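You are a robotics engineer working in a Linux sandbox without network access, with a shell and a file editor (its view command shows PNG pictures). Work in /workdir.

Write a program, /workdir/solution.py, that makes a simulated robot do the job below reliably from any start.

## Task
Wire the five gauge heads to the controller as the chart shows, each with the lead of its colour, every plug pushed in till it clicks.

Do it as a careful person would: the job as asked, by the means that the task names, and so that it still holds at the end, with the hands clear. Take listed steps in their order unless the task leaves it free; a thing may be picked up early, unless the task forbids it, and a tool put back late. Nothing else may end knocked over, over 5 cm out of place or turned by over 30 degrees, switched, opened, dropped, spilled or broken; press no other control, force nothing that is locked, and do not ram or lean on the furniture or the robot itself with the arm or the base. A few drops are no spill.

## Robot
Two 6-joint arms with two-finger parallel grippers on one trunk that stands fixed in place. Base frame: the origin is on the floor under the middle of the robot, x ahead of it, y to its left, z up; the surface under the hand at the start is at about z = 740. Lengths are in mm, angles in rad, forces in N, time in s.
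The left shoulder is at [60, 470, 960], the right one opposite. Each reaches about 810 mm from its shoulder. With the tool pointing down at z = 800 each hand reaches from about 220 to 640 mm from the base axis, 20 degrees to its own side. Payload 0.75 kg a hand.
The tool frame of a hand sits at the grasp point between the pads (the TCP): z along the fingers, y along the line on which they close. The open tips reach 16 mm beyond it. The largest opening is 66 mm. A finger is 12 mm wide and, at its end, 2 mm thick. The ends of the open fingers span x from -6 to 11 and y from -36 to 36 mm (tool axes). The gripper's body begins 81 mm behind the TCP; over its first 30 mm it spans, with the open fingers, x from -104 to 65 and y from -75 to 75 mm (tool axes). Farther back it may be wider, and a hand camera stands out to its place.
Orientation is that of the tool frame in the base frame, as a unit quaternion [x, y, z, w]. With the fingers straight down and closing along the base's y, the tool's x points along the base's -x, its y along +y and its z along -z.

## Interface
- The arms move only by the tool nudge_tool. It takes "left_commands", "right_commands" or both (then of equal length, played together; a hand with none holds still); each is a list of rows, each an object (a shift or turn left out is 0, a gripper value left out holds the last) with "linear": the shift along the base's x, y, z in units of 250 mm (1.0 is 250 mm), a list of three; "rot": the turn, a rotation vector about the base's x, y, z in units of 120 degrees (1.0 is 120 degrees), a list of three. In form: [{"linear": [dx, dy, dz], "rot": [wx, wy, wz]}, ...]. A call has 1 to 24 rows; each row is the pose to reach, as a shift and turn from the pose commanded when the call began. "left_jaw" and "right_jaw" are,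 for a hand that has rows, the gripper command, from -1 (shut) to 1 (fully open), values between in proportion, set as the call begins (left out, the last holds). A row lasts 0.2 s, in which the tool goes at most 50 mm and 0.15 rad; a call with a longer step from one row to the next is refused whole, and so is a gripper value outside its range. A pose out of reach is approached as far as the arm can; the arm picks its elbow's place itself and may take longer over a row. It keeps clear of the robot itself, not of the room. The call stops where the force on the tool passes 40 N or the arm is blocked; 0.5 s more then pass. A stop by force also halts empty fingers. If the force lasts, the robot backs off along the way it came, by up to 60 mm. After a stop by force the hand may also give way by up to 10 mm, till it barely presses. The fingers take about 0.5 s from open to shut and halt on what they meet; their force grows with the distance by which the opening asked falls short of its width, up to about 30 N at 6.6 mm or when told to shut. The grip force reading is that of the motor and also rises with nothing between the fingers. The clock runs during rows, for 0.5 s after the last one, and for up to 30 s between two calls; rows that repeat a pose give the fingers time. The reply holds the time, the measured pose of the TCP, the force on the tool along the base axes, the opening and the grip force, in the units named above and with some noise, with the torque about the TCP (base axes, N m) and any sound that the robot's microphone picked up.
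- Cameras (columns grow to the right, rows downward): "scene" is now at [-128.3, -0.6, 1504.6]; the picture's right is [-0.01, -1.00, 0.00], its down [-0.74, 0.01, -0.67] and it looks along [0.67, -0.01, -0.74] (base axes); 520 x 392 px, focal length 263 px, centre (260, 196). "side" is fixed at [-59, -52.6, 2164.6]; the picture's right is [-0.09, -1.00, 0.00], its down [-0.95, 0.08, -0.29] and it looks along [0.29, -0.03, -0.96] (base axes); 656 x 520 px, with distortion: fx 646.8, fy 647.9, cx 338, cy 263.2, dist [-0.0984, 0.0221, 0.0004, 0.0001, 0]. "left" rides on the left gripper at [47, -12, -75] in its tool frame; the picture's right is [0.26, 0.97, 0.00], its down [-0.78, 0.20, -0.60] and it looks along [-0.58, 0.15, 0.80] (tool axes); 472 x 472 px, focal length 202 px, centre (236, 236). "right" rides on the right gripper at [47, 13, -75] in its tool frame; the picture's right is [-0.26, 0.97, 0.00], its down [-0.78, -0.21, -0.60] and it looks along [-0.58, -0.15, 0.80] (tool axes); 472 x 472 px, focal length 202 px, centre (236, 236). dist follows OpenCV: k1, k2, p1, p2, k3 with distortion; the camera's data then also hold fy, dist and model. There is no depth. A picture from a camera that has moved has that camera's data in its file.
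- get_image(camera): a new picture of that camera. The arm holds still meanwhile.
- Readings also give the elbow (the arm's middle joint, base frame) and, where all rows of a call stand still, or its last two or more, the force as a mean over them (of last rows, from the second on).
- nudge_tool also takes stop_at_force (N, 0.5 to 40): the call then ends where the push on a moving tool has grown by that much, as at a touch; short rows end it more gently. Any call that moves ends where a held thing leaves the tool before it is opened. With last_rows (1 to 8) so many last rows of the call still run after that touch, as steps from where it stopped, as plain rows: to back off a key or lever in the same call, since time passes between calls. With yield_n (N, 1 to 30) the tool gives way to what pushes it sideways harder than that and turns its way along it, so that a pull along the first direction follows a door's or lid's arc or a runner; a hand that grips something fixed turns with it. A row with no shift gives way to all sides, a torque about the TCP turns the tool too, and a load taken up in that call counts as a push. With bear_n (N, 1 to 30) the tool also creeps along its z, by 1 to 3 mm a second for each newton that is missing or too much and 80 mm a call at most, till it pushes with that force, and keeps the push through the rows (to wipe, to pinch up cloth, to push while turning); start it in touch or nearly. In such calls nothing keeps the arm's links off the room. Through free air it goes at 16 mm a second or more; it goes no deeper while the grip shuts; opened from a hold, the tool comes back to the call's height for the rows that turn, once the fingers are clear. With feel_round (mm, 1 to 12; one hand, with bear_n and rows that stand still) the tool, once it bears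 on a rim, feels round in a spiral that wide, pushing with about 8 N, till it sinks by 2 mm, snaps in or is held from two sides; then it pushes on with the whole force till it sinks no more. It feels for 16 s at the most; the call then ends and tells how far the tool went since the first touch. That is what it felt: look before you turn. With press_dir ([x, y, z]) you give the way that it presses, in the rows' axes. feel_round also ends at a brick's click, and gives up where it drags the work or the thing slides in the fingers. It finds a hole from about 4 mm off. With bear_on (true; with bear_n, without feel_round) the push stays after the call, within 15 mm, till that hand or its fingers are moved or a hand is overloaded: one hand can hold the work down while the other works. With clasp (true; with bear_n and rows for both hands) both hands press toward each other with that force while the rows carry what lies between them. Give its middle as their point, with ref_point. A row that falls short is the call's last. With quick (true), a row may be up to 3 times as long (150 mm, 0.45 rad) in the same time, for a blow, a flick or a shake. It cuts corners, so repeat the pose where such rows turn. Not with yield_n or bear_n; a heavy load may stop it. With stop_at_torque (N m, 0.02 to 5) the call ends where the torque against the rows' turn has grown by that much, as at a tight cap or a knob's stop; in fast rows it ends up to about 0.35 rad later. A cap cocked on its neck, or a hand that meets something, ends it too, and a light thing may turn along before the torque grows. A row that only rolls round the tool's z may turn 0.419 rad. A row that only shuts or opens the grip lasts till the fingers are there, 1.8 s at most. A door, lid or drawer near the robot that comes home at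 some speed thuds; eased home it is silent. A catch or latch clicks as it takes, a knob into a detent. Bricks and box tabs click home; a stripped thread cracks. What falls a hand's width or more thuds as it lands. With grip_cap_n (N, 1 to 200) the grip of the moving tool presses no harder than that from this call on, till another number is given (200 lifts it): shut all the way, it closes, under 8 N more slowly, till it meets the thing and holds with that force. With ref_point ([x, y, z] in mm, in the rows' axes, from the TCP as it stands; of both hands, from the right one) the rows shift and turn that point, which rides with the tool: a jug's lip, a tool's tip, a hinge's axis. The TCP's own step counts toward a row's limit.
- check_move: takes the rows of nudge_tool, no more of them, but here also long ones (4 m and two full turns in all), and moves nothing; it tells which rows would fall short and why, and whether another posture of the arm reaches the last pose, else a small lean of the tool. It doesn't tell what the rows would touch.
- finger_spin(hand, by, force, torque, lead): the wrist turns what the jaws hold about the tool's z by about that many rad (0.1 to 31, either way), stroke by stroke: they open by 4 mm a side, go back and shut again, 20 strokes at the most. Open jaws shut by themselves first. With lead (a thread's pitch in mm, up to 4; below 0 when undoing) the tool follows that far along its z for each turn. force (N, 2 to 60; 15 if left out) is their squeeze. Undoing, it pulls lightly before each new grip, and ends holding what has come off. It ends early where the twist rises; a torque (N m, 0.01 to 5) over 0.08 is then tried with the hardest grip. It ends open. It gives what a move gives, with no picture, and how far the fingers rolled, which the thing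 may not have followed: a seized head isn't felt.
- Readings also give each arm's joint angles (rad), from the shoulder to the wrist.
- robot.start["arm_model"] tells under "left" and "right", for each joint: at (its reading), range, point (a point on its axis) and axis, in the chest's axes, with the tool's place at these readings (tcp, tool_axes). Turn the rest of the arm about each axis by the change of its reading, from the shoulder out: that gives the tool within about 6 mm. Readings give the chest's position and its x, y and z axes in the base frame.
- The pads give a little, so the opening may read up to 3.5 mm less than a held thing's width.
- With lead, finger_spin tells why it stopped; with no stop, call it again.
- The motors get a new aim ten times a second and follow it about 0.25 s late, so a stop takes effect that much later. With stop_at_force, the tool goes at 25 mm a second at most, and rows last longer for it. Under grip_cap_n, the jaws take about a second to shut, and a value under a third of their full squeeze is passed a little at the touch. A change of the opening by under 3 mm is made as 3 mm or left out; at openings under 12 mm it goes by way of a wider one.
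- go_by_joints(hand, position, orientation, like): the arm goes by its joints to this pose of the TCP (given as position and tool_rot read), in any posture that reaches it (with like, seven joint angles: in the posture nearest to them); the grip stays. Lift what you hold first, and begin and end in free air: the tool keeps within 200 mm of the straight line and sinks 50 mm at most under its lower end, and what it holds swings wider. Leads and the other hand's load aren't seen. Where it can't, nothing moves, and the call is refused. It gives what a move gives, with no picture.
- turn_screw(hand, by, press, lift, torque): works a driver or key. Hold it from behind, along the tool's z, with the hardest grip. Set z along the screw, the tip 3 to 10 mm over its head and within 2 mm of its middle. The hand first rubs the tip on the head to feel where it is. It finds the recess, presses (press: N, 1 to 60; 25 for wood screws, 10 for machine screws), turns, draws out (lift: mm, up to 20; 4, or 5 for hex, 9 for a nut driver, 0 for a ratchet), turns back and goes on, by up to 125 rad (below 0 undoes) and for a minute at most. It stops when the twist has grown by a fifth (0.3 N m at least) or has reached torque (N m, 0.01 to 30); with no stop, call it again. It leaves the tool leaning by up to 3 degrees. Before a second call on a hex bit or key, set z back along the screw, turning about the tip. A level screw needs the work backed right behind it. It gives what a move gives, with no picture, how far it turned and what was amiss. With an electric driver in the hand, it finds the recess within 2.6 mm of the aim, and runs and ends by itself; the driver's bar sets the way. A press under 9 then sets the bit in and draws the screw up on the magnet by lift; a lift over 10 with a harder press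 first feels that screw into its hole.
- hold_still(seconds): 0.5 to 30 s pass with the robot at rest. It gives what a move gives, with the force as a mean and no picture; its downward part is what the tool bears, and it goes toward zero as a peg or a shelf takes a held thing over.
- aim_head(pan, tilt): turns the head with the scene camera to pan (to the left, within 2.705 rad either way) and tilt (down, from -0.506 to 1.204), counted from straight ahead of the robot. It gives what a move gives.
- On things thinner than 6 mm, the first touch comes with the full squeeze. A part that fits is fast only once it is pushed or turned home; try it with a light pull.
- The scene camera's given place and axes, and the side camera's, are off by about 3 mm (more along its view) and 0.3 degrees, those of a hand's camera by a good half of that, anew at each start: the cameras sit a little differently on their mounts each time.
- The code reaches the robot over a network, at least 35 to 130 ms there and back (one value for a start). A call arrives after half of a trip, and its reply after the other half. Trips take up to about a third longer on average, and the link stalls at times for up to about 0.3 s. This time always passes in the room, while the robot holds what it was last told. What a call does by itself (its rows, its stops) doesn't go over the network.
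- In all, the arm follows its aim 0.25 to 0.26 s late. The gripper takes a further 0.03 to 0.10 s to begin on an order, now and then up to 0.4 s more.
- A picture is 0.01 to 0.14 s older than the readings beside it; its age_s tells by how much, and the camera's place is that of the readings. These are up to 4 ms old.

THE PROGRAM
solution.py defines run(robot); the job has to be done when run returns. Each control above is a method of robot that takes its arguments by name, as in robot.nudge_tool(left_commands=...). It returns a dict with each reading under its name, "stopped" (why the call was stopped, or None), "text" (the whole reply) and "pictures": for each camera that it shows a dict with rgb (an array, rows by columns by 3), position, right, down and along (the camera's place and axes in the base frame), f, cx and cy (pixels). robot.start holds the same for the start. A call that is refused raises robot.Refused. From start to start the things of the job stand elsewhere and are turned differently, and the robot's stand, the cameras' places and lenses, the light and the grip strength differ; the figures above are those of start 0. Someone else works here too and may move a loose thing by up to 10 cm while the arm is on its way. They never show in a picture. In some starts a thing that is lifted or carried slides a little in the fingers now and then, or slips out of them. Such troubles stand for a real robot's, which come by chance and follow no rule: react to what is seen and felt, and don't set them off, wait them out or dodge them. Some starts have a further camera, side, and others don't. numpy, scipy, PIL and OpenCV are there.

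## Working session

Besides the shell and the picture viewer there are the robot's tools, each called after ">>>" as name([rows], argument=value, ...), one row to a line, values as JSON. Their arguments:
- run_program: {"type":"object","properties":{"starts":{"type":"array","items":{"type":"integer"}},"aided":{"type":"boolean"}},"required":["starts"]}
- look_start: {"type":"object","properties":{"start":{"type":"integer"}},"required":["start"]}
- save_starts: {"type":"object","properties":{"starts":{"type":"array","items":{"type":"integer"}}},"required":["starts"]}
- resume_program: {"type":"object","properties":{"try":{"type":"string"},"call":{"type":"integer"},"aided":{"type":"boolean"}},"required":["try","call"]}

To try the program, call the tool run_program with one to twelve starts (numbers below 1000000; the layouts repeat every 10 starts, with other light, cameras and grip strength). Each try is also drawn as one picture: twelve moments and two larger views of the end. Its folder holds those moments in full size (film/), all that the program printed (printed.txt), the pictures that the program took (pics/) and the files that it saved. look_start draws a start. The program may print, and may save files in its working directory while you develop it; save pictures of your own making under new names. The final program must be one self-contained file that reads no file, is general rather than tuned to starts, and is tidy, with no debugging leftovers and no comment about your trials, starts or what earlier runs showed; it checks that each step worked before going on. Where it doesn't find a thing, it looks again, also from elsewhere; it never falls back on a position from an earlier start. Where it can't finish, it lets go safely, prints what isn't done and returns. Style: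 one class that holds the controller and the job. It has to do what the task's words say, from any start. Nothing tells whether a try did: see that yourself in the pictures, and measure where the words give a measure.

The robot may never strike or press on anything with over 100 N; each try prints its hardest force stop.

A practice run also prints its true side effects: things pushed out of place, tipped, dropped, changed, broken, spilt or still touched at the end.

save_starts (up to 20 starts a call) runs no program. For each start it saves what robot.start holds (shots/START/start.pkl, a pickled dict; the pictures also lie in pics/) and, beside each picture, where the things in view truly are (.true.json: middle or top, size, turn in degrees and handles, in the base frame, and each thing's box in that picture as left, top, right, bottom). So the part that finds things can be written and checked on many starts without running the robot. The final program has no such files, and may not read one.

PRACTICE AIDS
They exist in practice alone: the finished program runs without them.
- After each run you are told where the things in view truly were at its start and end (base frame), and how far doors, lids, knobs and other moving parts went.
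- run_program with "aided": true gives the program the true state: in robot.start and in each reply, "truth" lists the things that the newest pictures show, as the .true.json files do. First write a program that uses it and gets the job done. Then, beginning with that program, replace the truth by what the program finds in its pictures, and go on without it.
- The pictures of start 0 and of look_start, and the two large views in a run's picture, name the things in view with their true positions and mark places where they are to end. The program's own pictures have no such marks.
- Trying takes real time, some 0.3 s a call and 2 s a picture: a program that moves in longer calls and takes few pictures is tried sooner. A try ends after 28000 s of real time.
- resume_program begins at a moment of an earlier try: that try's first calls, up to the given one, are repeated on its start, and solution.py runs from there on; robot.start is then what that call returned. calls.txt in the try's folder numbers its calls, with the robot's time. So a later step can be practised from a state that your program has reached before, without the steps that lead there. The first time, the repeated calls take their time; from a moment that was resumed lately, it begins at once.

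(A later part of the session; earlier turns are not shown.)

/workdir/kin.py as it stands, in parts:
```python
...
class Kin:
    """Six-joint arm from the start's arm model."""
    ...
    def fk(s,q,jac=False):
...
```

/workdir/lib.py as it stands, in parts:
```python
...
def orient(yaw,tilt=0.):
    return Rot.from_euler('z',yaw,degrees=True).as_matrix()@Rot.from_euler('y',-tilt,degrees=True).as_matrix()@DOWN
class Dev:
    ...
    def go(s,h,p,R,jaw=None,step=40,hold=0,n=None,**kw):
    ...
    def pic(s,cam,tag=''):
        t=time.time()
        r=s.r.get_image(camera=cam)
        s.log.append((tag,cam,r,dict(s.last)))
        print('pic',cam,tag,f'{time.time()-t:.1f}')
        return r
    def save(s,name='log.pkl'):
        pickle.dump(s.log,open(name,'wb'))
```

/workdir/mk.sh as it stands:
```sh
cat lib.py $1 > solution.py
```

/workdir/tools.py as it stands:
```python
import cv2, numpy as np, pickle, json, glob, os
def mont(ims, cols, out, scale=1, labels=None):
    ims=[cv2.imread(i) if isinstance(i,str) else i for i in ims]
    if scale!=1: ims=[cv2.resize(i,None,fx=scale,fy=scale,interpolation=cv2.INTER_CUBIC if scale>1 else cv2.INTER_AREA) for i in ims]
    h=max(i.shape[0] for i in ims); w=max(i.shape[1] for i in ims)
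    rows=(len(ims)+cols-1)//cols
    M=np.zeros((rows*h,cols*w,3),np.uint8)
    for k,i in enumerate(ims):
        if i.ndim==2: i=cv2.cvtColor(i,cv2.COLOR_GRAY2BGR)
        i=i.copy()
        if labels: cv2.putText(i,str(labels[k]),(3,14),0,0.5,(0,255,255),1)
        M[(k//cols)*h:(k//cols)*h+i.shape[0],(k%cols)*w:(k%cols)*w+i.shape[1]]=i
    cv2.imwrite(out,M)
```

View /workdir/tmp/a.png

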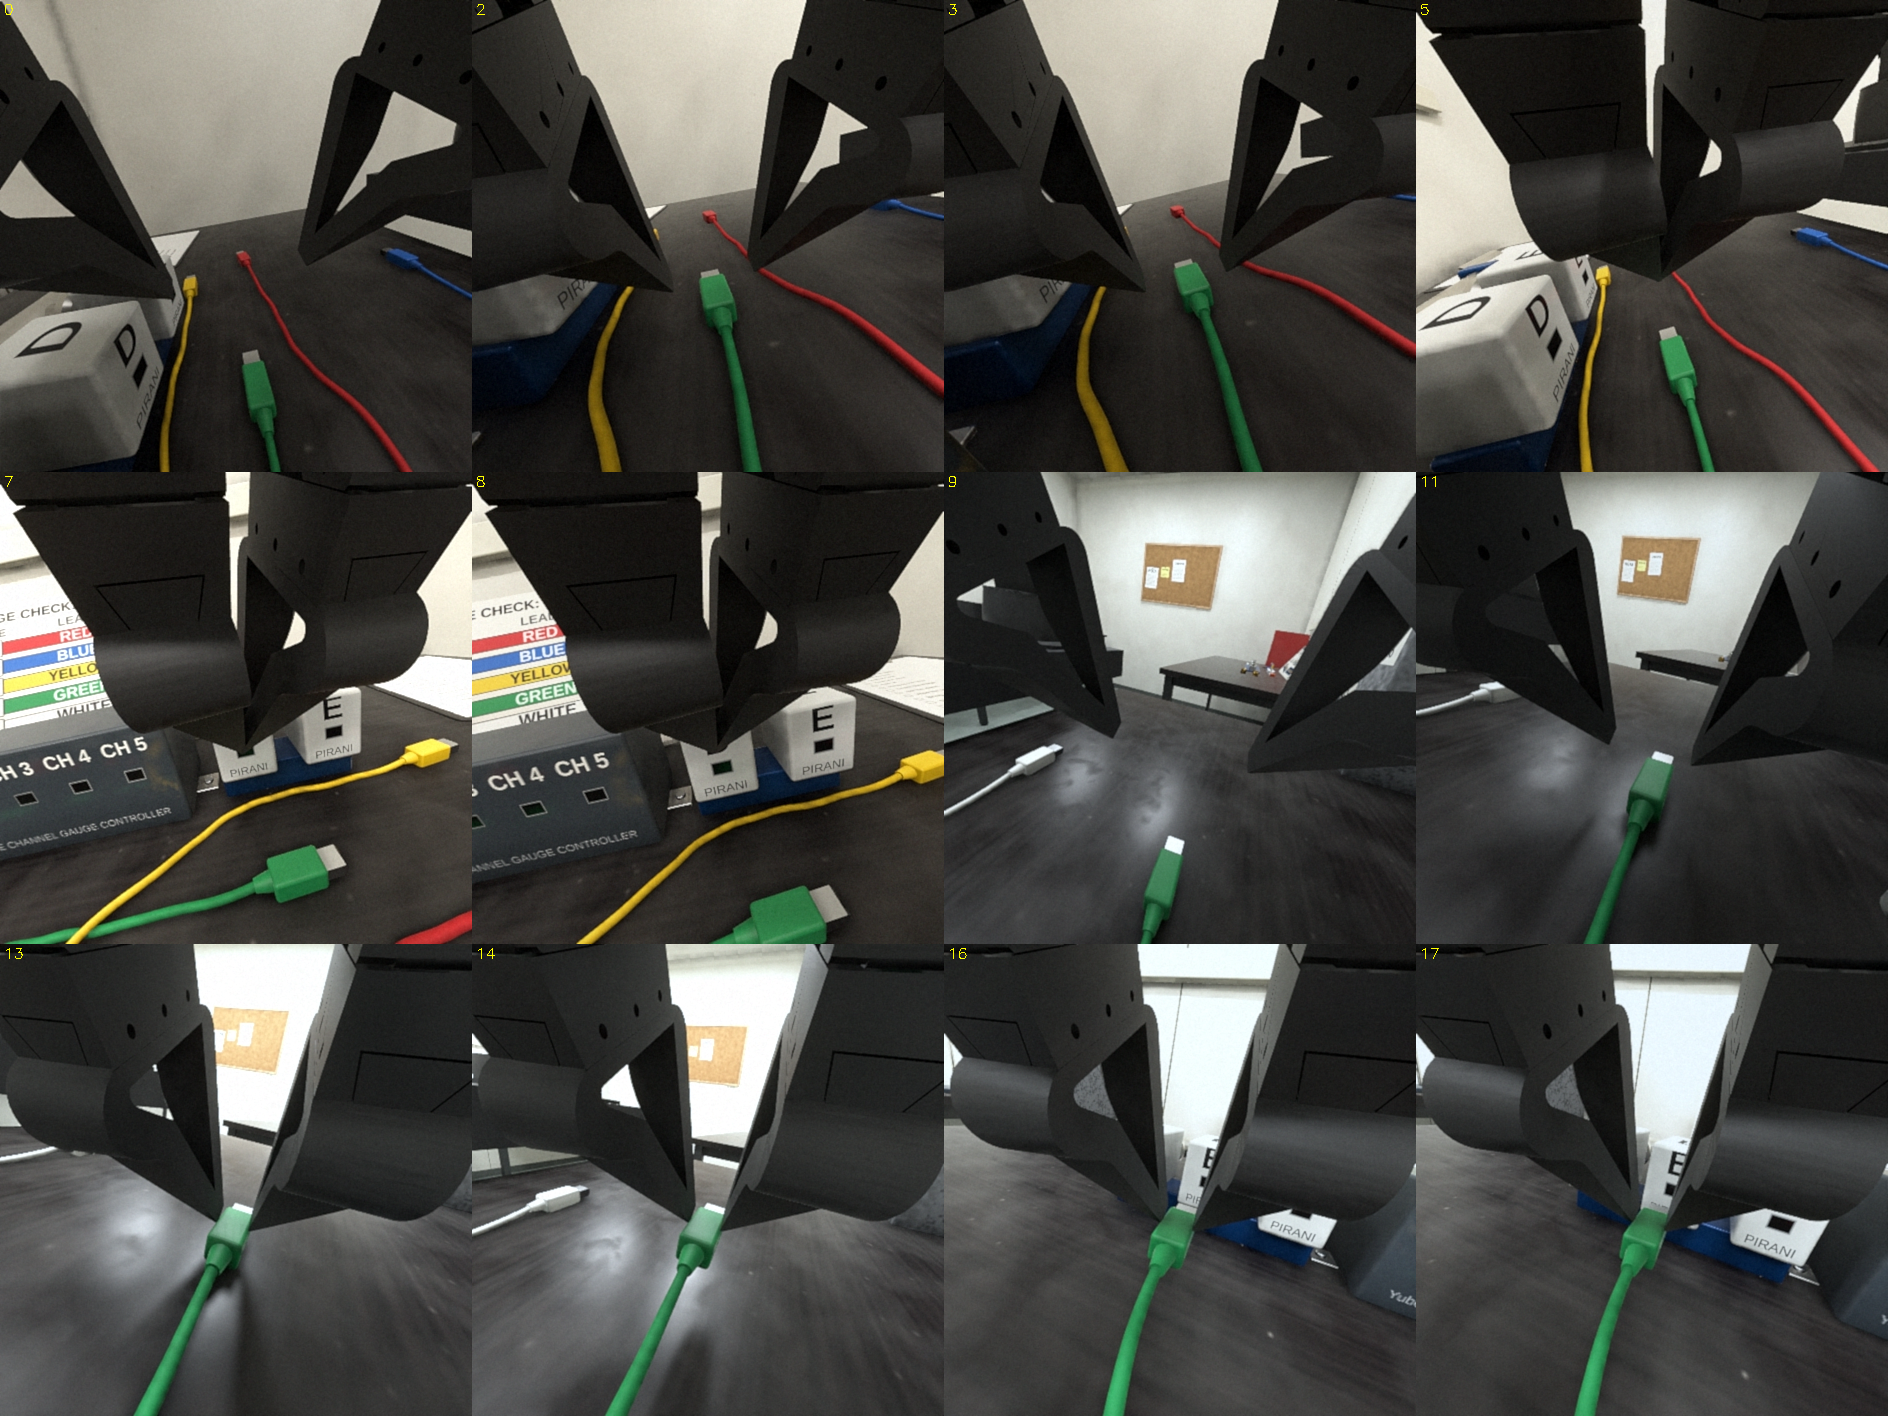

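```bash
cd /workdir; cat > e3.py <<'E'
def run(robot):
    d=Dev(robot)
    def settle(h,t=0.5):
        d.last=robot.hold_still(seconds=t)
    d.go('right',[330,-430,950],orient(0,10))
    d.go('left',[330,430,950],orient(0,10))
    d.pic('side'); d.pic('scene')
    for h,ys,park in [('left',[220,180,150,120,85,50,10,-25],430),('right',[-400,-365,-330,-300,-250,-200,-160,-120,-80,-40],-430)]:
        d.go(h,[400,ys[0],880],orient(0,35))
        for y in ys:
            d.go(h,[480-0.07*y,y,810],orient(4,40)); settle(h); d.pic(h)
        for y in ys[::-2]:
            d.go(h,[400-0.07*y,y,860],orient(4,15)); settle(h); d.pic(h)
        for y in ys[::2]:
            d.go(h,[440-0.07*y,y,830],orient(4+(-25 if h=='left' else 25),35)); settle(h); d.pic(h)
        d.go(h,[330,ys[-1],900],orient(0,10))
        d.go(h,[330,park,950],orient(0,10))
    d.save()
E
sh mk.sh e3.py
```

```text
(no output)
```

>>> run_program(starts=[10,20])

```text
start 10: the program ran to its end; ended at 96 s after 118 calls; force stops 0; side effects: none; picture: runs/004_start10/film.png
truly, at the start (base frame, mm): red gauge lead middle [399.0, -229.0, 743.0]; red gauge plug middle [351.0, 44.0, 747.0], turned 10.0 degrees; red gauge plug middle [448.0, -501.0, 747.0], turned -170.0 degrees; blue gauge lead middle [239.0, -144.0, 743.0]; blue gauge plug middle [224.0, 132.0, 747.0], turned 3.0 degrees; blue gauge plug middle [254.0, -421.0, 747.0], turned -177.0 degrees; yellow gauge lead middle [427.0, -234.0, 746.0]; yellow gauge plug middle [235.0, -250.0, 750.0], turned 134.0 degrees; yellow gauge plug middle [527.0, -442.0, 747.0], turned -173.0 degrees; green gauge lead middle [456.0, -19.0, 743.0]; green gauge plug middle [452.0, 256.0, 747.0], turned 5.0 degrees; green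 gauge plug middle [456.0, -295.0, 747.0], turned -176.0 degrees; white gauge lead middle [288.0, 23.0, 743.0]; white gauge plug middle [287.0, 299.0, 747.0], turned 0.0 degrees; white gauge plug middle [288.0, -254.0, 747.0], turned -180.0 degrees; wiring chart middle [749.0, -55.0, 873.0], turned -86.0 degrees
truly, at the end (base frame, mm): red gauge lead middle [399.0, -229.0, 743.0]; red gauge plug middle [351.0, 44.0, 747.0], turned 10.0 degrees; red gauge plug middle [448.0, -501.0, 747.0], turned -170.0 degrees; blue gauge lead middle [239.0, -144.0, 743.0]; blue gauge plug middle [224.0, 132.0, 747.0], turned 3.0 degrees; blue gauge plug middle [254.0, -421.0, 747.0], turned -177.0 degrees; yellow gauge lead middle [427.0, -234.0, 746.0]; yellow gauge plug middle [235.0, -250.0, 750.0], turned 134.0 degrees; yellow gauge plug middle [527.0, -442.0, 747.0], turned -173.0 degrees; green gauge lead middle [456.0, -19.0, 743.0]; green gauge plug middle [452.0, 256.0, 747.0], turned 5.0 degrees; green gauge plug middle [456.0, -295.0, 747.0], turned -176.0 degrees; white gauge lead middle [288.0, 23.0, 743.0]; white gauge plug middle [287.0, 299.0, 747.0], turned 0.0 degrees; white gauge plug middle [288.0, -254.0, 747.0], turned -180.0 degrees; box file middle [756.0, 520.0, 920.0], turned -90.0 degrees
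pic right  0.7
go right [ 494. -200.  810.] err [-5.1 -3.2  2.5] rot [ 0.3 -0.   0.5] F [-9.2, -8.3, 4.6] w 65.9 clk 58.5 stop None pics [] dt 0.8
pic right  0.8
go right [ 491.2 -160.   810. ] err [-4.3 -4.3  1.7] rot [ 0.3 -0.2  0.3] F [-8.5, -9.5, 5.0] w 65.9 clk 60.6 stop None pics [] dt 0.7
pic right  0.9
go right [ 488.4 -120.   810. ] err [-3.5 -3.9  1.7] rot [ 0.1 -0.2  0.3] F [-9.0, -11.8, 5.3] w 65.9 clk 62.8 stop None pics [] dt 0.8
pic right  0.8
go right [485.6 -80.  810. ] err [-3.1 -3.5  0.1] rot [ 0.1 -0.2  0.3] F [-9.6, -13.5, 4.5] w 65.9 clk 64.9 stop None pics [] dt 0.7
pic right  0.8
go right [482.8 -40.  810. ] err [-3.1 -4.1 -0.3] rot [ 0.  -0.3  0.3] F [-10.0, -15.7, 4.5] w 65.9 clk 67.0 stop None pics [] dt 0.8
pic right  0.7
go right [402.8 -40.  860. ] err [ -4.3  -5.9 -23.3] rot [-1.8  0.8  0.2] F [0.0, 0.6, -8.6] w 65.9 clk 69.5 stop None pics [] dt 1.7
pic right  0.8
go right [ 408.4 -120.   860. ] err [ -5.1  -2.  -15.6] rot [-1.2  1.2 -0.1] F [11.9, 13.9, -4.4] w 65.9 clk 71.8 stop None pics [] dt 1.4
pic right  1.0
go right [ 414. -200.  860.] err [ -3.9  -1.  -11.2] rot [-0.9  1.2  0. ] F [11.5, 11.4, -4.6] w 65.9 clk 74.2 stop None pics [] dt 1.1
pic right  0.8
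go right [ 421. -300.  860.] err [-4.1 -1.1 -7.4] rot [-0.4  1.2  0.2] F [13.8, 8.2, -3.8] w 65.9 clk 76.5 stop None pics [] dt 1.4
pic right  0.8
go right [ 425.6 -365.   860. ] err [-4.6  0.3 -7. ] rot [-0.   1.3  0.3] F [13.4, 5.0, -4.0] w 65.9 clk 78.6 stop None pics [] dt 1.0
pic right  0.7
go right [ 468. -400.  830.] err [-1.3  0.3  7.5] rot [ 0.5 -0.6  0.7] F [0.4, 0.7, 3.5] w 65.9 clk 81.2 stop None pics [] dt 1.1
pic right  0.8
go right [ 463.1 -330.   830. ] err [-5.2 -1.6  4. ] rot [0.9 0.2 0.2] F [-10.3, -5.0, 3.7] w 65.9 clk 83.4 stop None pics [] dt 1.0
pic right  1.0
go right [ 457.5 -250.   830. ] err [-4.  -4.5  1.2] rot [ 1.6  0.5 -0.4] F [-10.2, -5.1, 4.5] w 65.9 clk 85.9 stop None pics [] dt 1.2
pic right  0.7
go right [ 451.2 -160.   830. ] err [-4.6 -4.4  0.4] rot [0.7 0.  0.5] F [-8.9, -8.3, 3.9] w 65.9 clk 88.3 stop None pics [] dt 1.0
pic right  0.8
go right [445.6 -80.  830. ] err [-2.5 -4.6 -0.3] rot [ 0.3 -0.1  0.6] F [-7.1, -12.0, 3.2] w 65.9 clk 90.7 stop None pics [] dt 1.0
pic right  0.7
go right [330 -40 900] err [-1.4 -4.7 -9.2] rot [-0.8  0.   0.5] F [-4.2, -7.6, -4.3] w 65.9 clk 93.4 stop None pics [] dt 1.2
go right [ 330 -430  950] err [0.9 2.1 1. ] rot [0.5 0.4 0.4] F [13.0, 3.7, -1.9] w 65.9 clk 96.0 stop None pics [] dt 2.6

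start 20: the program ran to its end; ended at 99 s after 118 calls; force stops 0; side effects: none; picture: runs/004_start20/film.png
truly, at the start (base frame, mm): red gauge lead middle [399.0, -228.0, 743.0]; red gauge plug middle [351.0, 44.0, 747.0], turned 10.0 degrees; red gauge plug middle [448.0, -501.0, 747.0], turned -170.0 degrees; blue gauge lead middle [239.0, -144.0, 743.0]; blue gauge plug middle [224.0, 132.0, 747.0], turned 3.0 degrees; blue gauge plug middle [254.0, -420.0, 747.0], turned -177.0 degrees; yellow gauge lead middle [428.0, -234.0, 746.0]; yellow gauge plug middle [235.0, -250.0, 750.0], turned 134.0 degrees; yellow gauge plug middle [527.0, -442.0, 747.0], turned -173.0 degrees; green gauge lead middle [456.0, -19.0, 743.0]; green gauge plug middle [452.0, 257.0, 747.0], turned 5.0 degrees; green gauge plug middle [456.0, -295.0, 747.0], turned -176.0 degrees; white gauge lead middle [288.0, 23.0, 743.0]; white gauge plug middle [287.0, 299.0, 747.0], turned 0.0 degrees; white gauge plug middle [288.0, -254.0, 747.0], turned -180.0 degrees; wiring chart middle [749.0, -55.0, 873.0], turned -86.0 degrees
truly, at the end (base frame, mm): red gauge lead middle [399.0, -228.0, 743.0]; red gauge plug middle [351.0, 44.0, 747.0], turned 10.0 degrees; red gauge plug middle [448.0, -501.0, 747.0], turned -170.0 degrees; blue gauge lead middle [239.0, -144.0, 743.0]; blue gauge plug middle [224.0, 132.0, 747.0], turned 3.0 degrees; blue gauge plug middle [254.0, -420.0, 747.0], turned -177.0 degrees; yellow gauge lead middle [428.0, -234.0, 746.0]; yellow gauge plug middle [235.0, -250.0, 750.0], turned 134.0 degrees; yellow gauge plug middle [527.0, -442.0, 747.0], turned -173.0 degrees; green gauge lead middle [456.0, -19.0, 743.0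]; green gauge plug middle [452.0, 257.0, 747.0], turned 5.0 degrees; green gauge plug middle [456.0, -295.0, 747.0], turned -176.0 degrees; white gauge lead middle [288.0, 23.0, 743.0]; white gauge plug middle [287.0, 299.0, 747.0], turned 0.0 degrees; white gauge plug middle [288.0, -254.0, 747.0], turned -180.0 degrees; box file middle [756.0, 520.0, 920.0], turned -90.0 degrees
c right  1.1
go right [ 494. -200.  810.] err [-4.7 -3.1  3.2] rot [ 0.3 -0.2  0.6] F [-8.1, -9.2, 4.4] w 66.0 clk 60.1 stop None pics [] dt 1.0
pic right  0.8
go right [ 491.2 -160.   810. ] err [-3.5 -1.8  2.8] rot [ 0.2 -0.2  0.5] F [-8.7, -10.1, 4.4] w 66.0 clk 62.3 stop None pics [] dt 0.8
pic right  0.8
go right [ 488.4 -120.   810. ] err [-2.3 -3.1  3. ] rot [ 0.1 -0.3  0.4] F [-8.8, -11.5, 4.4] w 66.0 clk 64.5 stop None pics [] dt 0.8
pic right  0.7
go right [485.6 -80.  810. ] err [-2.5 -2.8  2.3] rot [ 0.1 -0.3  0.4] F [-10.2, -13.1, 4.5] w 66.0 clk 66.7 stop None pics [] dt 1.1
pic right  0.8
go right [482.8 -40.  810. ] err [-2.9 -4.3  0.6] rot [-0.  -0.3  0.4] F [-10.6, -15.8, 4.2] w 66.0 clk 69.0 stop None pics [] dt 0.8
pic right  1.0
go right [402.8 -40.  860. ] err [ -3.3  -7.5 -23.1] rot [-2.1  0.5  0.1] F [-0.5, -0.2, -8.5] w 66.0 clk 71.6 stop None pics [] dt 1.9
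pic right  0.9
go right [ 408.4 -120.   860. ] err [ -3.5  -3.1 -13. ] rot [-1.2  1.  -0.1] F [11.9, 14.2, -4.6] w 66.0 clk 74.0 stop None pics [] dt 1.3
pic right  1.0
go right [ 414. -200.  860.] err [-2.5 -2.1 -9.9] rot [-0.9  1.1  0. ] F [11.7, 11.5, -4.9] w 66.0 clk 76.4 stop None pics [] dt 1.4
pic right  0.8
go right [ 421. -300.  860.] err [-3.7 -2.2 -5.6] rot [-0.4  1.1  0.2] F [12.7, 7.7, -5.2] w 66.0 clk 78.8 stop None pics [] dt 1.3
pic right  0.8
go right [ 425.6 -365.   860. ] err [-4.2  0.8 -4.7] rot [-0.   1.3  0.3] F [14.5, 5.6, -3.8] w 66.0 clk 81.0 stop None pics [] dt 0.9
pic right  0.7
go right [ 468. -400.  830.] err [0.6 0.9 7.6] rot [ 0.6 -0.7  0.6] F [1.1, 1.0, 4.0] w 66.0 clk 83.8 stop None pics [] dt 1.2
pic right  0.8
go right [ 463.1 -330.   830. ] err [-5.9 -1.2  3.1] rot [0.9 0.1 0.4] F [-10.7, -4.4, 4.0] w 66.0 clk 86.1 stop None pics [] dt 0.9
pic right  0.8
go right [ 457.5 -250.   830. ] err [-2.5 -3.5  3.6] rot [ 1.7  0.2 -0.5] F [-10.9, -5.0, 4.2] w 66.0 clk 88.7 stop None pics [] dt 1.1
pic right  0.7
go right [ 451.2 -160.   830. ] err [-3.1 -6.2  3.2] rot [ 0.7 -0.1  0.2] F [-7.6, -8.8, 3.7] w 66.0 clk 91.2 stop None pics [] dt 1.4
pic right  0.7
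go right [445.6 -80.  830. ] err [-2.7 -4.3  3.2] rot [ 0.4 -0.3  0.4] F [-7.9, -11.4, 3.6] w 66.0 clk 93.6 stop None pics [] dt 1.5
pic right  0.8
go right [330 -40 900] err [ 2.6 -2.6 -0.1] rot [-0.2 -0.7  0.4] F [-8.2, -14.9, -1.3] w 66.0 clk 96.4 stop None pics [] dt 1.7
go right [ 330 -430  950] err [1.4 0.7 2.1] rot [0.4 0.1 0.5] F [13.9, 1.9, -0.9] w 66.0 clk 99.0 stop None pics [] dt 2.8
```

```bash
cd /workdir; python3 -c "
from tools import *
L=pickle.load(open('runs/004_start10/log.pkl','rb'))
ims=[cv2.rotate(r['pictures'][c]['rgb'][...,::-1].copy(),cv2.ROTATE_180) for t,c,r,l in L if c in('left','right')]
idx=[1,2,3,4,5,6,8,10,17,19,20,21,22,23,26,28]
mont([ims[i][100:380] for i in idx],4,'tmp/a.png',labels=idx)
a=L[0][2]['pictures']['side']['rgb'][...,::-1]
cv2.imwrite('tmp/b.png',cv2.resize(a[90:240,130:490],None,fx=4,fy=4,interpolation=cv2.INTER_CUBIC))
"
```

```text
(no output)
```

View /workdir/tmp/a.png

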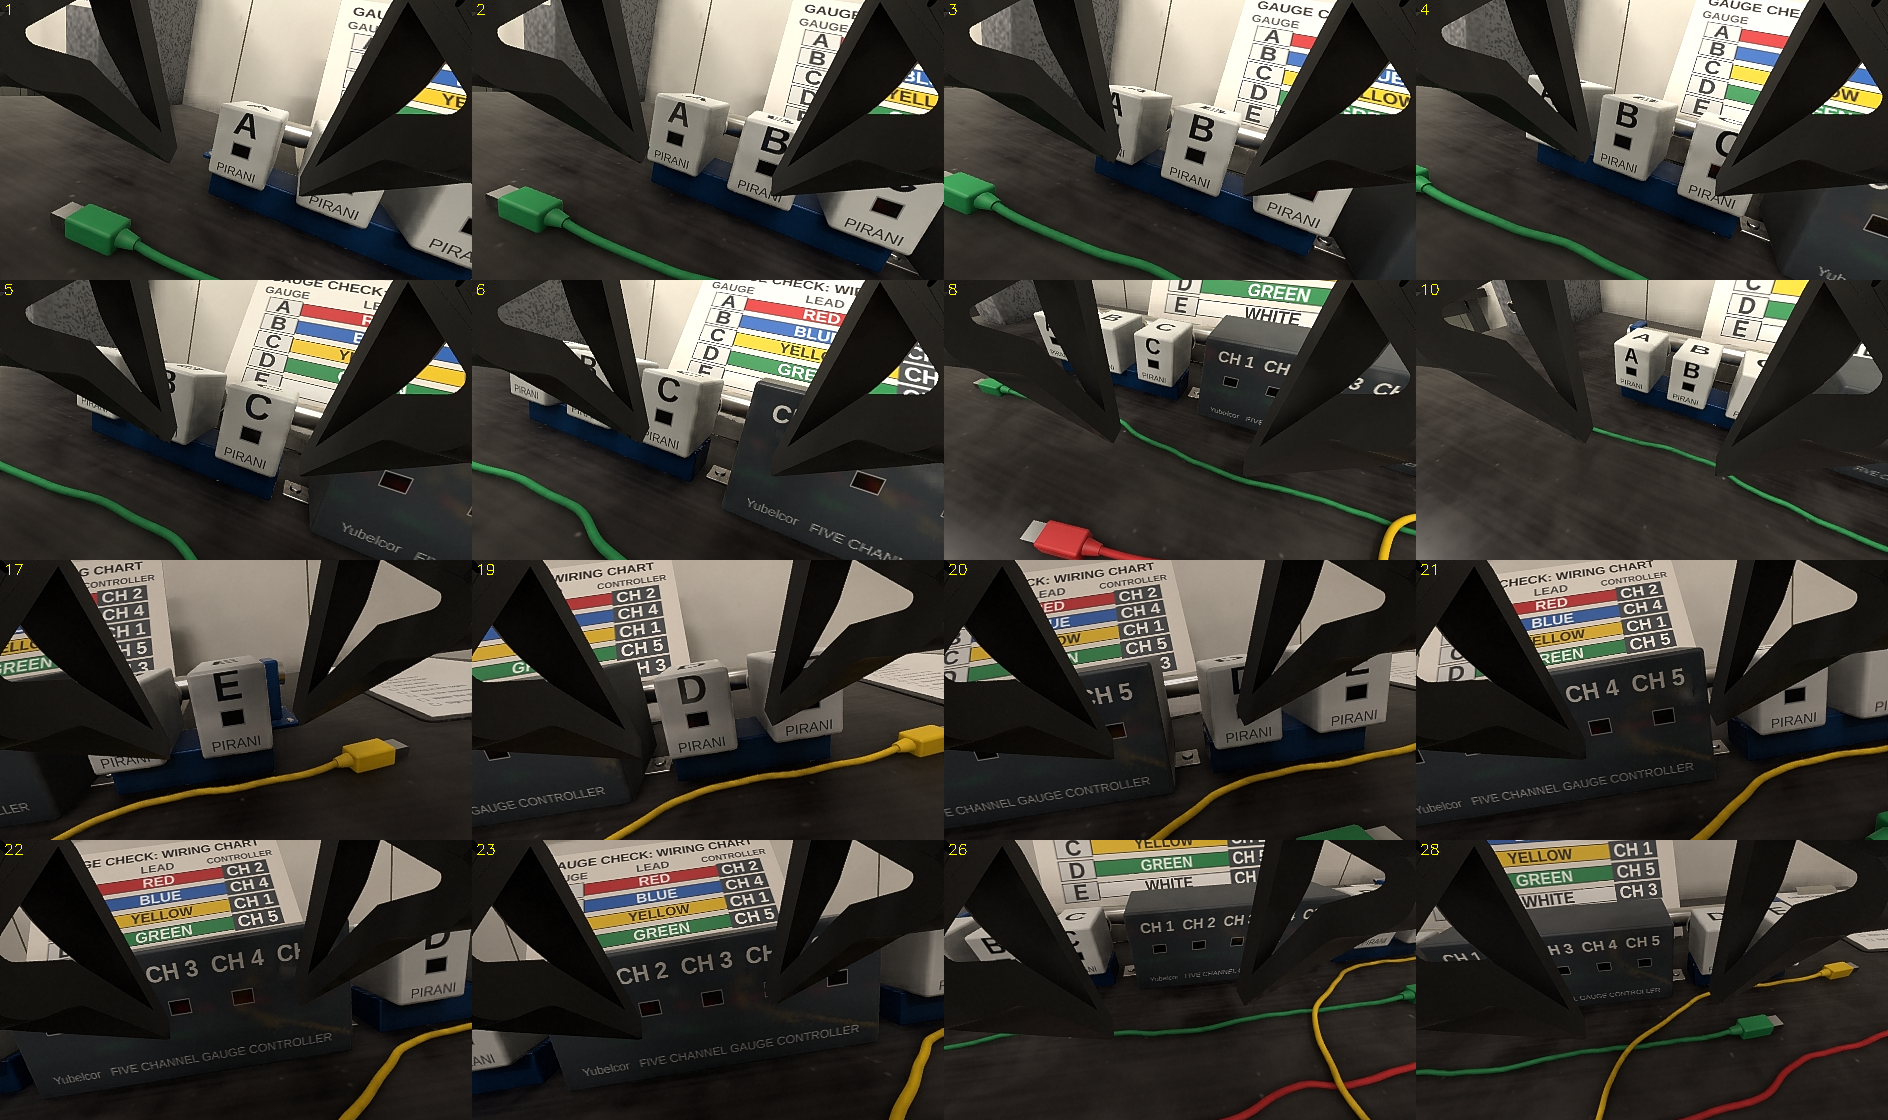

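View /workdir/tmp/b.png

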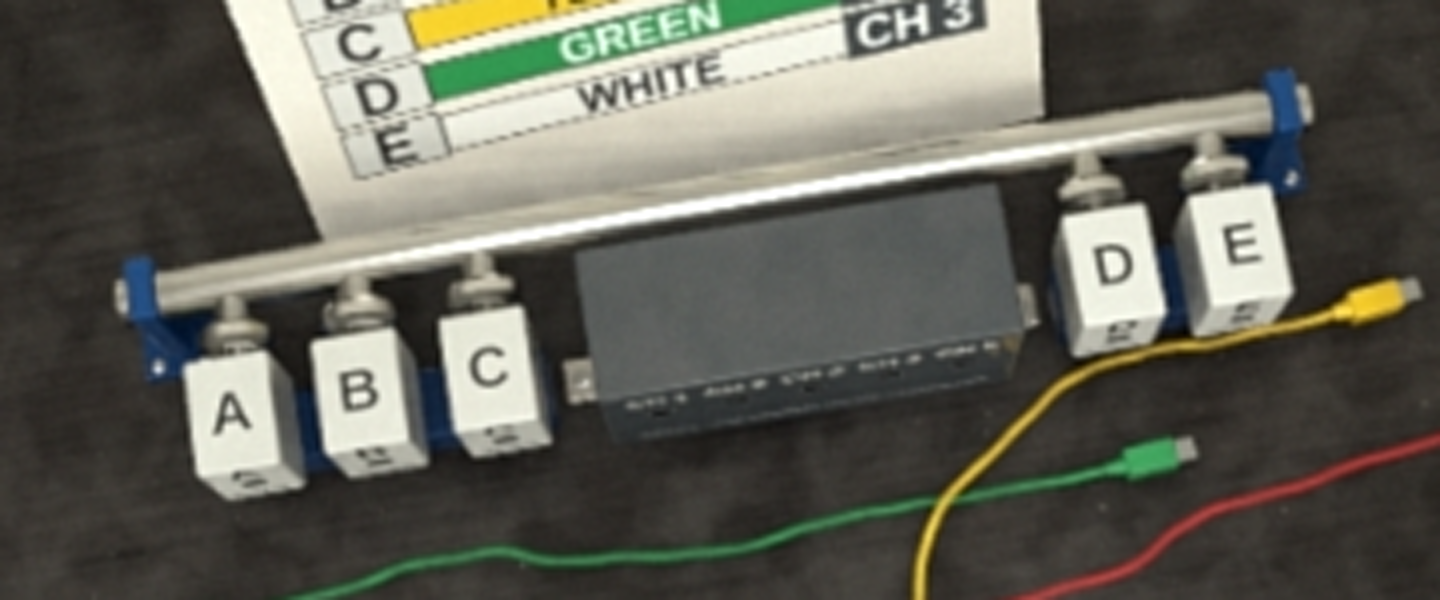

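```bash
cd /workdir; cat > geo.py <<'E'
import numpy as np, cv2
from scipy.spatial.transform import Rotation as Rot
class Cam:
    def __init__(s,p):
        s.p=np.array(p['position'],float)
        s.R=Rot.from_matrix(np.array([p['right'],p['down'],p['along']]).T).as_matrix()
        s.f=p['f']; s.fy=p.get('fy',p['f']); s.c=np.array([p['cx'],p['cy']])-0.5; s.dist=p.get('dist'); s.rgb=p.get('rgb')
    def moved(s,x):
        c=Cam.__new__(Cam); c.__dict__.update(s.__dict__); c.p=s.p+x[:3]; c.R=Rot.from_rotvec(x[3:]).as_matrix()@s.R; return c
    def proj(s,P):
        Q=(np.asarray(P,float)-s.p)@s.R; n=Q[...,:2]/np.maximum(Q[...,2:],1e-3)
        if s.dist is not None:
            k1,k2,p1,p2,k3=s.dist; x,y=n[...,0],n[...,1]; r2=np.minimum(x*x+y*y,1.0); k=1+k1*r2+k2*r2*r2+k3*r2**3
            n=np.stack([x*k+2*p1*x*y+p2*(r2+2*x*x),y*k+p1*(r2+2*y*y)+2*p2*x*y],-1)
        return n*[s.f,s.fy]+s.c
    def ray(s,uv):
        uv=np.asarray(uv,float); n=(uv-s.c)/[s.f,s.fy]
        if s.dist is not None:
            n=cv2.undistortPoints(n.reshape(-1,1,2),np.eye(3),np.array(s.dist,float)).reshape(uv.shape)
        return np.concatenate([n,np.ones(n.shape[:-1]+(1,))],-1)@s.R.T
    def onz(s,uv,z):
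        d=s.ray(uv); return s.p+d*((z-s.p[2])/d[...,2:])
E
cat > t2.py <<'E'
from tools import *
from geo import *
from kin import *
from scipy.optimize import least_squares
np.set_printoptions(precision=1,suppress=True,linewidth=200)
L=pickle.load(open('runs/004_start10/log.pkl','rb'))
c=Cam(L[0][2]['pictures']['side'])
f=lambda u,v:(130+(u+.5)/4-.5,90+(v+.5)/4-.5)
print('ctl bottom',c.onz([f(618,442),f(1012,377)],740))
for z in [815,825,835]: print(z,c.onz([f(577,255),f(990,185),f(1020,333),f(605,402)],z).ravel())
for z in [805,815]: print(z,c.onz([f(185,364),f(270,350),f(287,452),f(203,467),f(1290,290),f(1205,303)],z).ravel())
H=[(c,r,l) for t,c,r,l in L if c in('left','right')]
obs={1:dict(A=(240,252)),2:dict(A=(203,238),B=(294,268),C=(414,308)),3:dict(B=(251,255)),4:dict(B=(206,242),c1=(462,325)),5:dict(C=(250,255),c1=(395,302)),6:dict(C=(192,237),c2=(395,303)),8:dict(C=(209,184),c1=(287,202),c2=(329,212)),10:dict(A=(215,191),B=(273,206)),17:dict(E=(232,258)),19:dict(D=(225,259)),20:dict(c5=(170,271),E=(412,231)),21:dict(c4=(183,267),c5=(247,256),D=(378,235)),22:dict(c3=(179,267),c4=(242,257),D=(436,225)),23:dict(c2=(177,268),c3=(240,258),c5=(365,237)),26:dict(c1=(215,209),c2=(255,205),c3=(293,201)),28:dict(c4=(188,226),c5=(228,222))}
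obs[-1]={k:f(*v) for k,v in dict(A=(255,490),B=(378,465),C=(503,443),D=(1122,341),E=(1246,320),c1=(660,413),c3=(810,387),c5=(962,362)).items()}
names='A B C c1 c2 c3 c4 c5 D E'.split()
def pts(x):
    a=x[2]; u=np.array([np.cos(a),np.sin(a),0]); v=np.array([-np.sin(a),np.cos(a),0])
    return {n:np.array([x[0],x[1],0])+v*x[6+i]+(np.array([0,0,x[3]]) if n[0]!='c' else u*x[5]+[0,0,x[4]]) for i,n in enumerate(names)}
def res(x):
    P=pts(x); r=[[x[11]]]
    for k,o in obs.items():
        if k<0: cam=c
        else:
            h=H[k][0]; cam=Cam(H[k][1]['pictures'][h]).moved(x[16:22] if h=='left' else x[22:28])
        for n,uv in o.items():
            r.append(cam.proj(P[n])-(471-np.array(uv) if k>=0 else uv))
    return np.concatenate(r)
x=np.r_[550,-110,0.07,790,790,0,290,225,160,80,40,0,-40,-80,-160,-225,np.zeros(12)]
s=least_squares(res,x,loss='soft_l1',x_scale='jac'); x=s.x; print(x[:16],np.degrees(x[2]),x[16:19],np.degrees(x[19:22]),x[22:25],np.degrees(x[25:28])); print(s.fun)
E
python3 t2.py
```

```text
ctl bottom [[ 520.9    4.4  740. ]
 [ 520.6 -225.8  740. ]]
815 [ 607.7    5.9  815.   609.  -223.4  815.   523.4 -224.   815.   523.2    3.2  815. ]
825 [ 603.9    5.2  825.   605.2 -221.9  825.   520.4 -222.5  825.   520.2    2.5  825. ]
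835 [ 600.1    4.5  835.   601.4 -220.4  835.   517.4 -221.1  835.   517.3    1.9  835. ]
805 [ 588.2  229.3  805.   587.6  181.5  805.   528.8  179.4  805.   528.6  226.2  805.   526.3 -377.2  805.   526.5 -329.2  805. ]
815 [ 584.6  226.5  815.   584.   179.1  815.   525.8  177.1  815.   525.6  223.5  815.   523.3 -374.3  815.   523.5 -326.7  815. ]
[ 511.8 -109.8    0.   807.7  804.4    4.1  309.7  240.6  171.6   84.6   42.1    0.   -41.5  -84.2 -168.6 -236.7] 0.252907242764631 [-3.5  0.6 11.4] [-2.1  0.6  3.9] [-14.1  13.3  -5.6] [-2.5 -7.   3.4]
[ 0.  -0.8  1.4  0.1 -0.8 -0.9  0.5 -0.8  3.1  0.4 -0.4 -0.3  0.1 -0.2  0.1  0.4  0.   2.8 -0.3  0.  -0.9  0.6 -0.9  0.2  1.4 -0.4 -0.3 -1.9 -0.8  0.6  0.3  1.6 -0.1 -1.5 -3.3  0.2 -1.5  0.7 -1.8
  0.5 -1.7  0.6  0.4 -1.5 -0.8 -1.8  1.2  0.7  1.5 -0.   0.9  0.9  1.   0.8  2.9 -0.1  2.3  1.3 -0.7 -1.   0.3 -0.4 -1.3 -0.1 -3.1 -0.6  1.  -1.8  0.2 -0.5 -0.1 -0.1  0.6  0.   0.6 -0.5 -0.2 -1.1
  0.1  0.2 -0.2  1.1 -0.3  1.1 -0.5]
```

```bash
cd /workdir; cat > ba.py <<'E'
from tools import *
from geo import *
from kin import *
from scipy.optimize import least_squares
np.set_printoptions(precision=1,suppress=True,linewidth=200)
exec(open('t2.py').read().split('names=')[0].split("H=[")[1].join(["L=pickle.load(open('runs/004_start10/log.pkl','rb'));f=lambda u,v:(130+(u+.5)/4-.5,90+(v+.5)/4-.5);c=Cam(L[0][2]['pictures']['side']);H=[",""]))
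S=2.0 # px/mm
Y0,Z1=345,835; TW,TH=int(620*S),int(100*S)
def fingermask(ims):
    g=np.array([i.max(2) for i in ims]).astype(float)
    return g
st=pickle.load(open('shots/10/start.pkl','rb'))
K={h:Kin(st,h) for h in('left','right')}
names='A B C c1 c2 c3 c4 c5 D E'.split()
Q={k:np.array(H[k][2][H[k][0]+'_joint angles'])[Kin.IDX] for k in range(len(H))}
def camj(k,dq):
    h=H[k][0]; cam=Cam(H[k][1]['pictures'][h]); p,R,J=K[h].fk(Q[k],True)
    t=J@dq; return cam.moved(np.r_[t[:3]+np.cross(t[3:],cam.p-p),t[3:]])
def pts(x):
    a=x[2]; u=np.array([np.cos(a),np.sin(a),0]); v=np.array([-np.sin(a),np.cos(a),0])
    return {n:np.array([x[0],x[1],0])+v*x[6+i]+(u*x[5]+[0,0,x[3]] if n[0]!='c' else np.array([0,0,x[4]])) for i,n in enumerate(names)}
def res(x):
    P=pts(x); r=[[x[11],(x[0]-521)/2,(x[1]+110)/2],x[16:]/0.05]
    for k,o in obs.items():
        cam=c if k<0 else camj(k,x[16:22] if H[k][0]=='left' else x[22:28])
        for n,uv in o.items():
            r.append(cam.proj(P[n])-(471-np.array(uv) if k>=0 else uv))
    return np.concatenate(r)
x=np.r_[521,-110,0.0,790,790,0,310,240,170,84,42,0,-42,-84,-170,-240,np.zeros(12)]
s=least_squares(res,x,loss='soft_l1',x_scale='jac'); x=s.x; print(x[:16],np.degrees(x[2]),np.degrees(x[16:])); print(s.fun)
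# finger masks
for h in('left','right'):
    g=np.array([r['pictures'][h]['rgb'].max(2) for cc,r,l in H if cc==h]).astype(np.float32)
    cv2.imwrite(f'tmp/std_{h}.png',np.clip(np.percentile(g,90,axis=0)*2,0,255).astype(np.uint8))
pickle.dump((x,[camj(k,x[16:22] if H[k][0]=='left' else x[22:28]) for k in range(len(H))]),open('tmp/ba0.pkl','wb'))
mont(['tmp/std_left.png','tmp/std_right.png'],2,'tmp/a.png',1.5)
E
python3 ba.py
```

```text
[ 518.6 -110.     0.   793.   792.8   -1.3  312.7  242.4  171.5   84.9   42.1    0.   -41.8  -83.9 -169.4 -239.4] 0.38885114014273076 [-0.6 -0.5  1.   1.9 -0.6  3.1  1.  -0.2  0.6 -1.7 -2.7 -2.1]
[ 0.  -1.2  0.  -0.2 -0.2  0.3  0.7 -0.2  1.1  0.3 -0.1  0.2 -0.6 -0.9 -0.7 -0.2  1.7  0.  -0.2 -0.2 -0.2  0.3  0.5  0.5 -0.6 -0.3  0.4 -2.2 -0.5 -0.5 -0.7  1.6  0.4  0.4 -0.6  0.4  0.1  0.1  0.1
  0.4  0.5 -2.   0.1 -0.2  0.2  0.7 -0.4  0.   1.5  0.4 -0.6 -0.3 -0.  -0.1 -0.2 -0.6  0.3 -0.1 -0.2 -0.4  0.2 -0.2 -0.4  0.4  0.1 -0.3  0.1 -0.  -0.5  0.5 -0.1  0.6 -0.4  0.2  0.8  0.2  0.7 -0.3
  0.5  0.4 -0.4 -0.1 -0.1 -0.2 -0.4  0.4  0.2  0.9  0.  -1.5 -0.8 -1.7 -0.7  0.4  0.1  1.   0.   0.5 -0.2]
```

View /workdir/tmp/a.png

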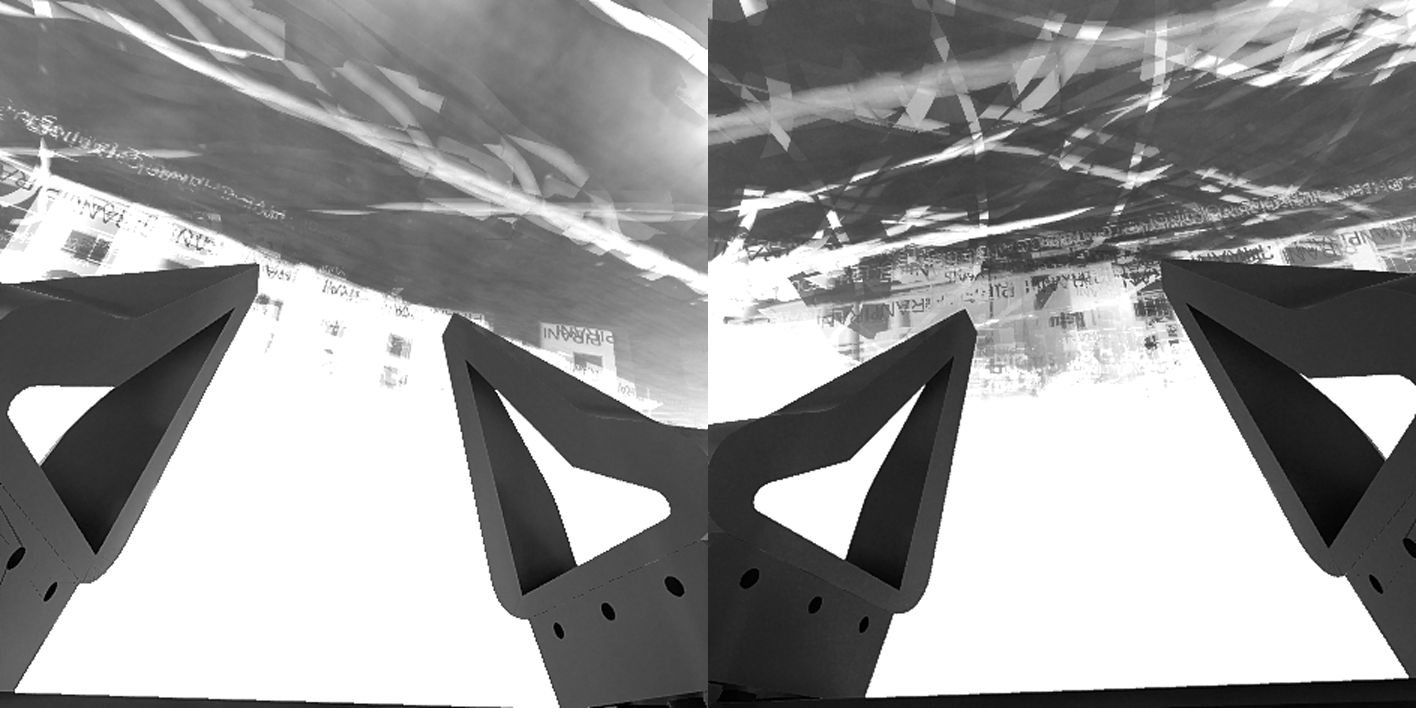

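```bash
cd /workdir; cat > ba2.py <<'E'
from tools import *
from geo import *
from kin import *
from scipy.optimize import least_squares
from scipy.ndimage import map_coordinates
np.set_printoptions(precision=2,suppress=True,linewidth=200)
L=pickle.load(open('runs/004_start10/log.pkl','rb'))
H=[(c,r,l) for t,c,r,l in L if c in('left','right')]
x,cams=pickle.load(open('tmp/ba0.pkl','rb'))
# to rig frame: origin CH3 socket
Rr=Rot.from_euler('z',x[2]).as_matrix(); o=np.array([x[0],x[1],x[4]])
for c in cams: c.p=Rr.T@(c.p-o); c.R=Rr.T@c.R
m=np.ones((472,472),np.uint8)
for poly in [[(0,185),(176,171),(176,190),(70,392),(12,464),(0,472)],[(292,222),(302,204),(472,280),(472,472),(365,472),(328,405)],[(0,455),(472,465),(472,472),(0,472)]]:
    cv2.fillPoly(m,[np.array(poly)],0)
m=cv2.erode(m,np.ones((5,5),np.uint8))
MASK={'left':m,'right':m[:,::-1].copy()}
S=3.0; Y0,Y1,Z0,Z1=345,-275,42,-56
ys=Y0-np.arange(int((Y0-Y1)*S))/S; zs=Z0-np.arange(int((Z0-Z1)*S))/S
YY,ZZ=np.meshgrid(ys,zs)
xg=0.
def rect(k,cam,xg):
    XX=np.where(np.abs(YY)>130,xg,0)
    P=np.stack([XX,YY,ZZ],-1); uv=cam.proj(P).astype(np.float32)
    g=cv2.cvtColor(cam.rgb,cv2.COLOR_RGB2GRAY).astype(np.float32)
    im=cv2.remap(g,uv,None,cv2.INTER_CUBIC); ok=cv2.remap(MASK[H[k][0]],uv,None,cv2.INTER_NEAREST)>0
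    ok&=((P-cam.p)@cam.R[:,2]>20)
    res=np.minimum(np.linalg.norm(np.gradient(uv,axis=0),axis=-1),np.linalg.norm(np.gradient(uv,axis=1),axis=-1))*S
    return im,ok&(res>0.5),res
GY=[310,240,170,-170,-240]; CY=[84,42,0,-42,-84]
patches=[]
for y in GY: patches+=[(y,0,10,7),(y,18,11,10),(y,-19,18,6)]
for y in CY: patches+=[(y,0,11,9),(y,22,19,8)]
for y in [85,45,10,-30,-70]: patches+=[(y,-37,20,6)]
def sub(y,z,hw,hh):
    return slice(max(0,int(round((Z0-z-hh)*S))),int(round((Z0-z+hh)*S))+1),slice(int(round((Y0-y-hw)*S)),int(round((Y0-y+hw)*S))+1)
def build():
    T=0;W=0
    for k,cam in enumerate(cams):
        im,ok,res=rect(k,cam,xg); w=ok*res**4
        T=T+im*w;W=W+w
    return (T/np.maximum(W,1e-6)).astype(np.float32)
for it in range(7):
    T=build(); obs=[]
    for k,cam in enumerate(cams):
        im,ok,res=rect(k,cam,xg)
        for j,(y,z,hw,hh) in enumerate(patches):
            a=sub(y,z,hw,hh); r=4 if it<3 else 2
            if not ok[a].all(): continue
            b=tuple(slice(s.start-int(r*S),s.stop+int(r*S)) for s in a)
            c=cv2.matchTemplate(im[b],T[a],cv2.TM_CCOEFF_NORMED); i,jj=np.unravel_index(c.argmax(),c.shape)
            if c.max()<0.6 or min(i,jj)==0 or i==c.shape[0]-1 or jj==c.shape[1]-1: continue
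            pk=lambda a,b,c:0.5*(a-c)/(a-2*b+c)
            dz=-(i+pk(*c[i-1:i+2,jj])-r*S)/S; dy=-(jj+pk(*c[i,jj-1:jj+2])-r*S)/S
            obs.append((k,j,cam.proj([xg if abs(y)>130 else 0,y+dy,z+dz])))
    n=len(cams); npt=len(patches)
    ks=np.array([o[0] for o in obs]); js=np.array([o[1] for o in obs]); uv=np.array([o[2] for o in obs])
    P0=np.array([[0,p[0],p[1]] for p in patches],float); isg=np.abs(P0[:,1])>130
    def f(v):
        P=P0.copy(); P[isg,0]=v[-1]; D=v[6*n:-1].reshape(-1,2); P[:,1:]+=D
        r=np.zeros_like(uv)
        for k in range(n):
            s=ks==k
            if s.any(): r[s]=cams[k].moved(v[6*k:6*k+6]).proj(P[js[s]])-uv[s]
        return np.r_[r.ravel()/0.2,(v[:6*n].reshape(n,6)/[2,2,2,.01,.01,.01]).ravel(),D.ravel()/1.0]
    s=least_squares(f,np.r_[np.zeros(6*n+2*npt),xg],loss='soft_l1',x_scale='jac',max_nfev=12); v=s.x; xg=v[-1]
    cams=[c.moved(v[6*k:6*k+6]) for k,c in enumerate(cams)]
    print(it,len(obs),np.median(np.abs(s.fun[:2*len(obs)]))*.2,xg,np.abs(v[6*n:-1]).max())
T=build(); pickle.dump((T,cams,xg),open('tmp/ba1.pkl','wb'))
t=np.clip(T*1.3,0,255).astype(np.uint8)
cv2.imwrite('tmp/a.png',t)
E
time python3 ba2.py
```

```text
0 167 0.05535802539893098 0.07803896952406623 1.3651949707686772
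1 172 0.026548423056866 0.22552662498476564 0.3449826188812155
2 172 0.023990796147145943 0.18548404162165907 0.25852062096224543
3 172 0.021745404293881165 0.16322096039825762 0.23050696220496852
4 172 0.020516081016694443 0.1421065648944818 0.2220566886173352
5 173 0.020474157930991055 0.18412021736401624 0.24573883972816687
6 172 0.019414945295935127 0.1482855300429236 0.22083107459524842
real	0m42.974s
user	0m49.490s
sys	0m2.613s
```

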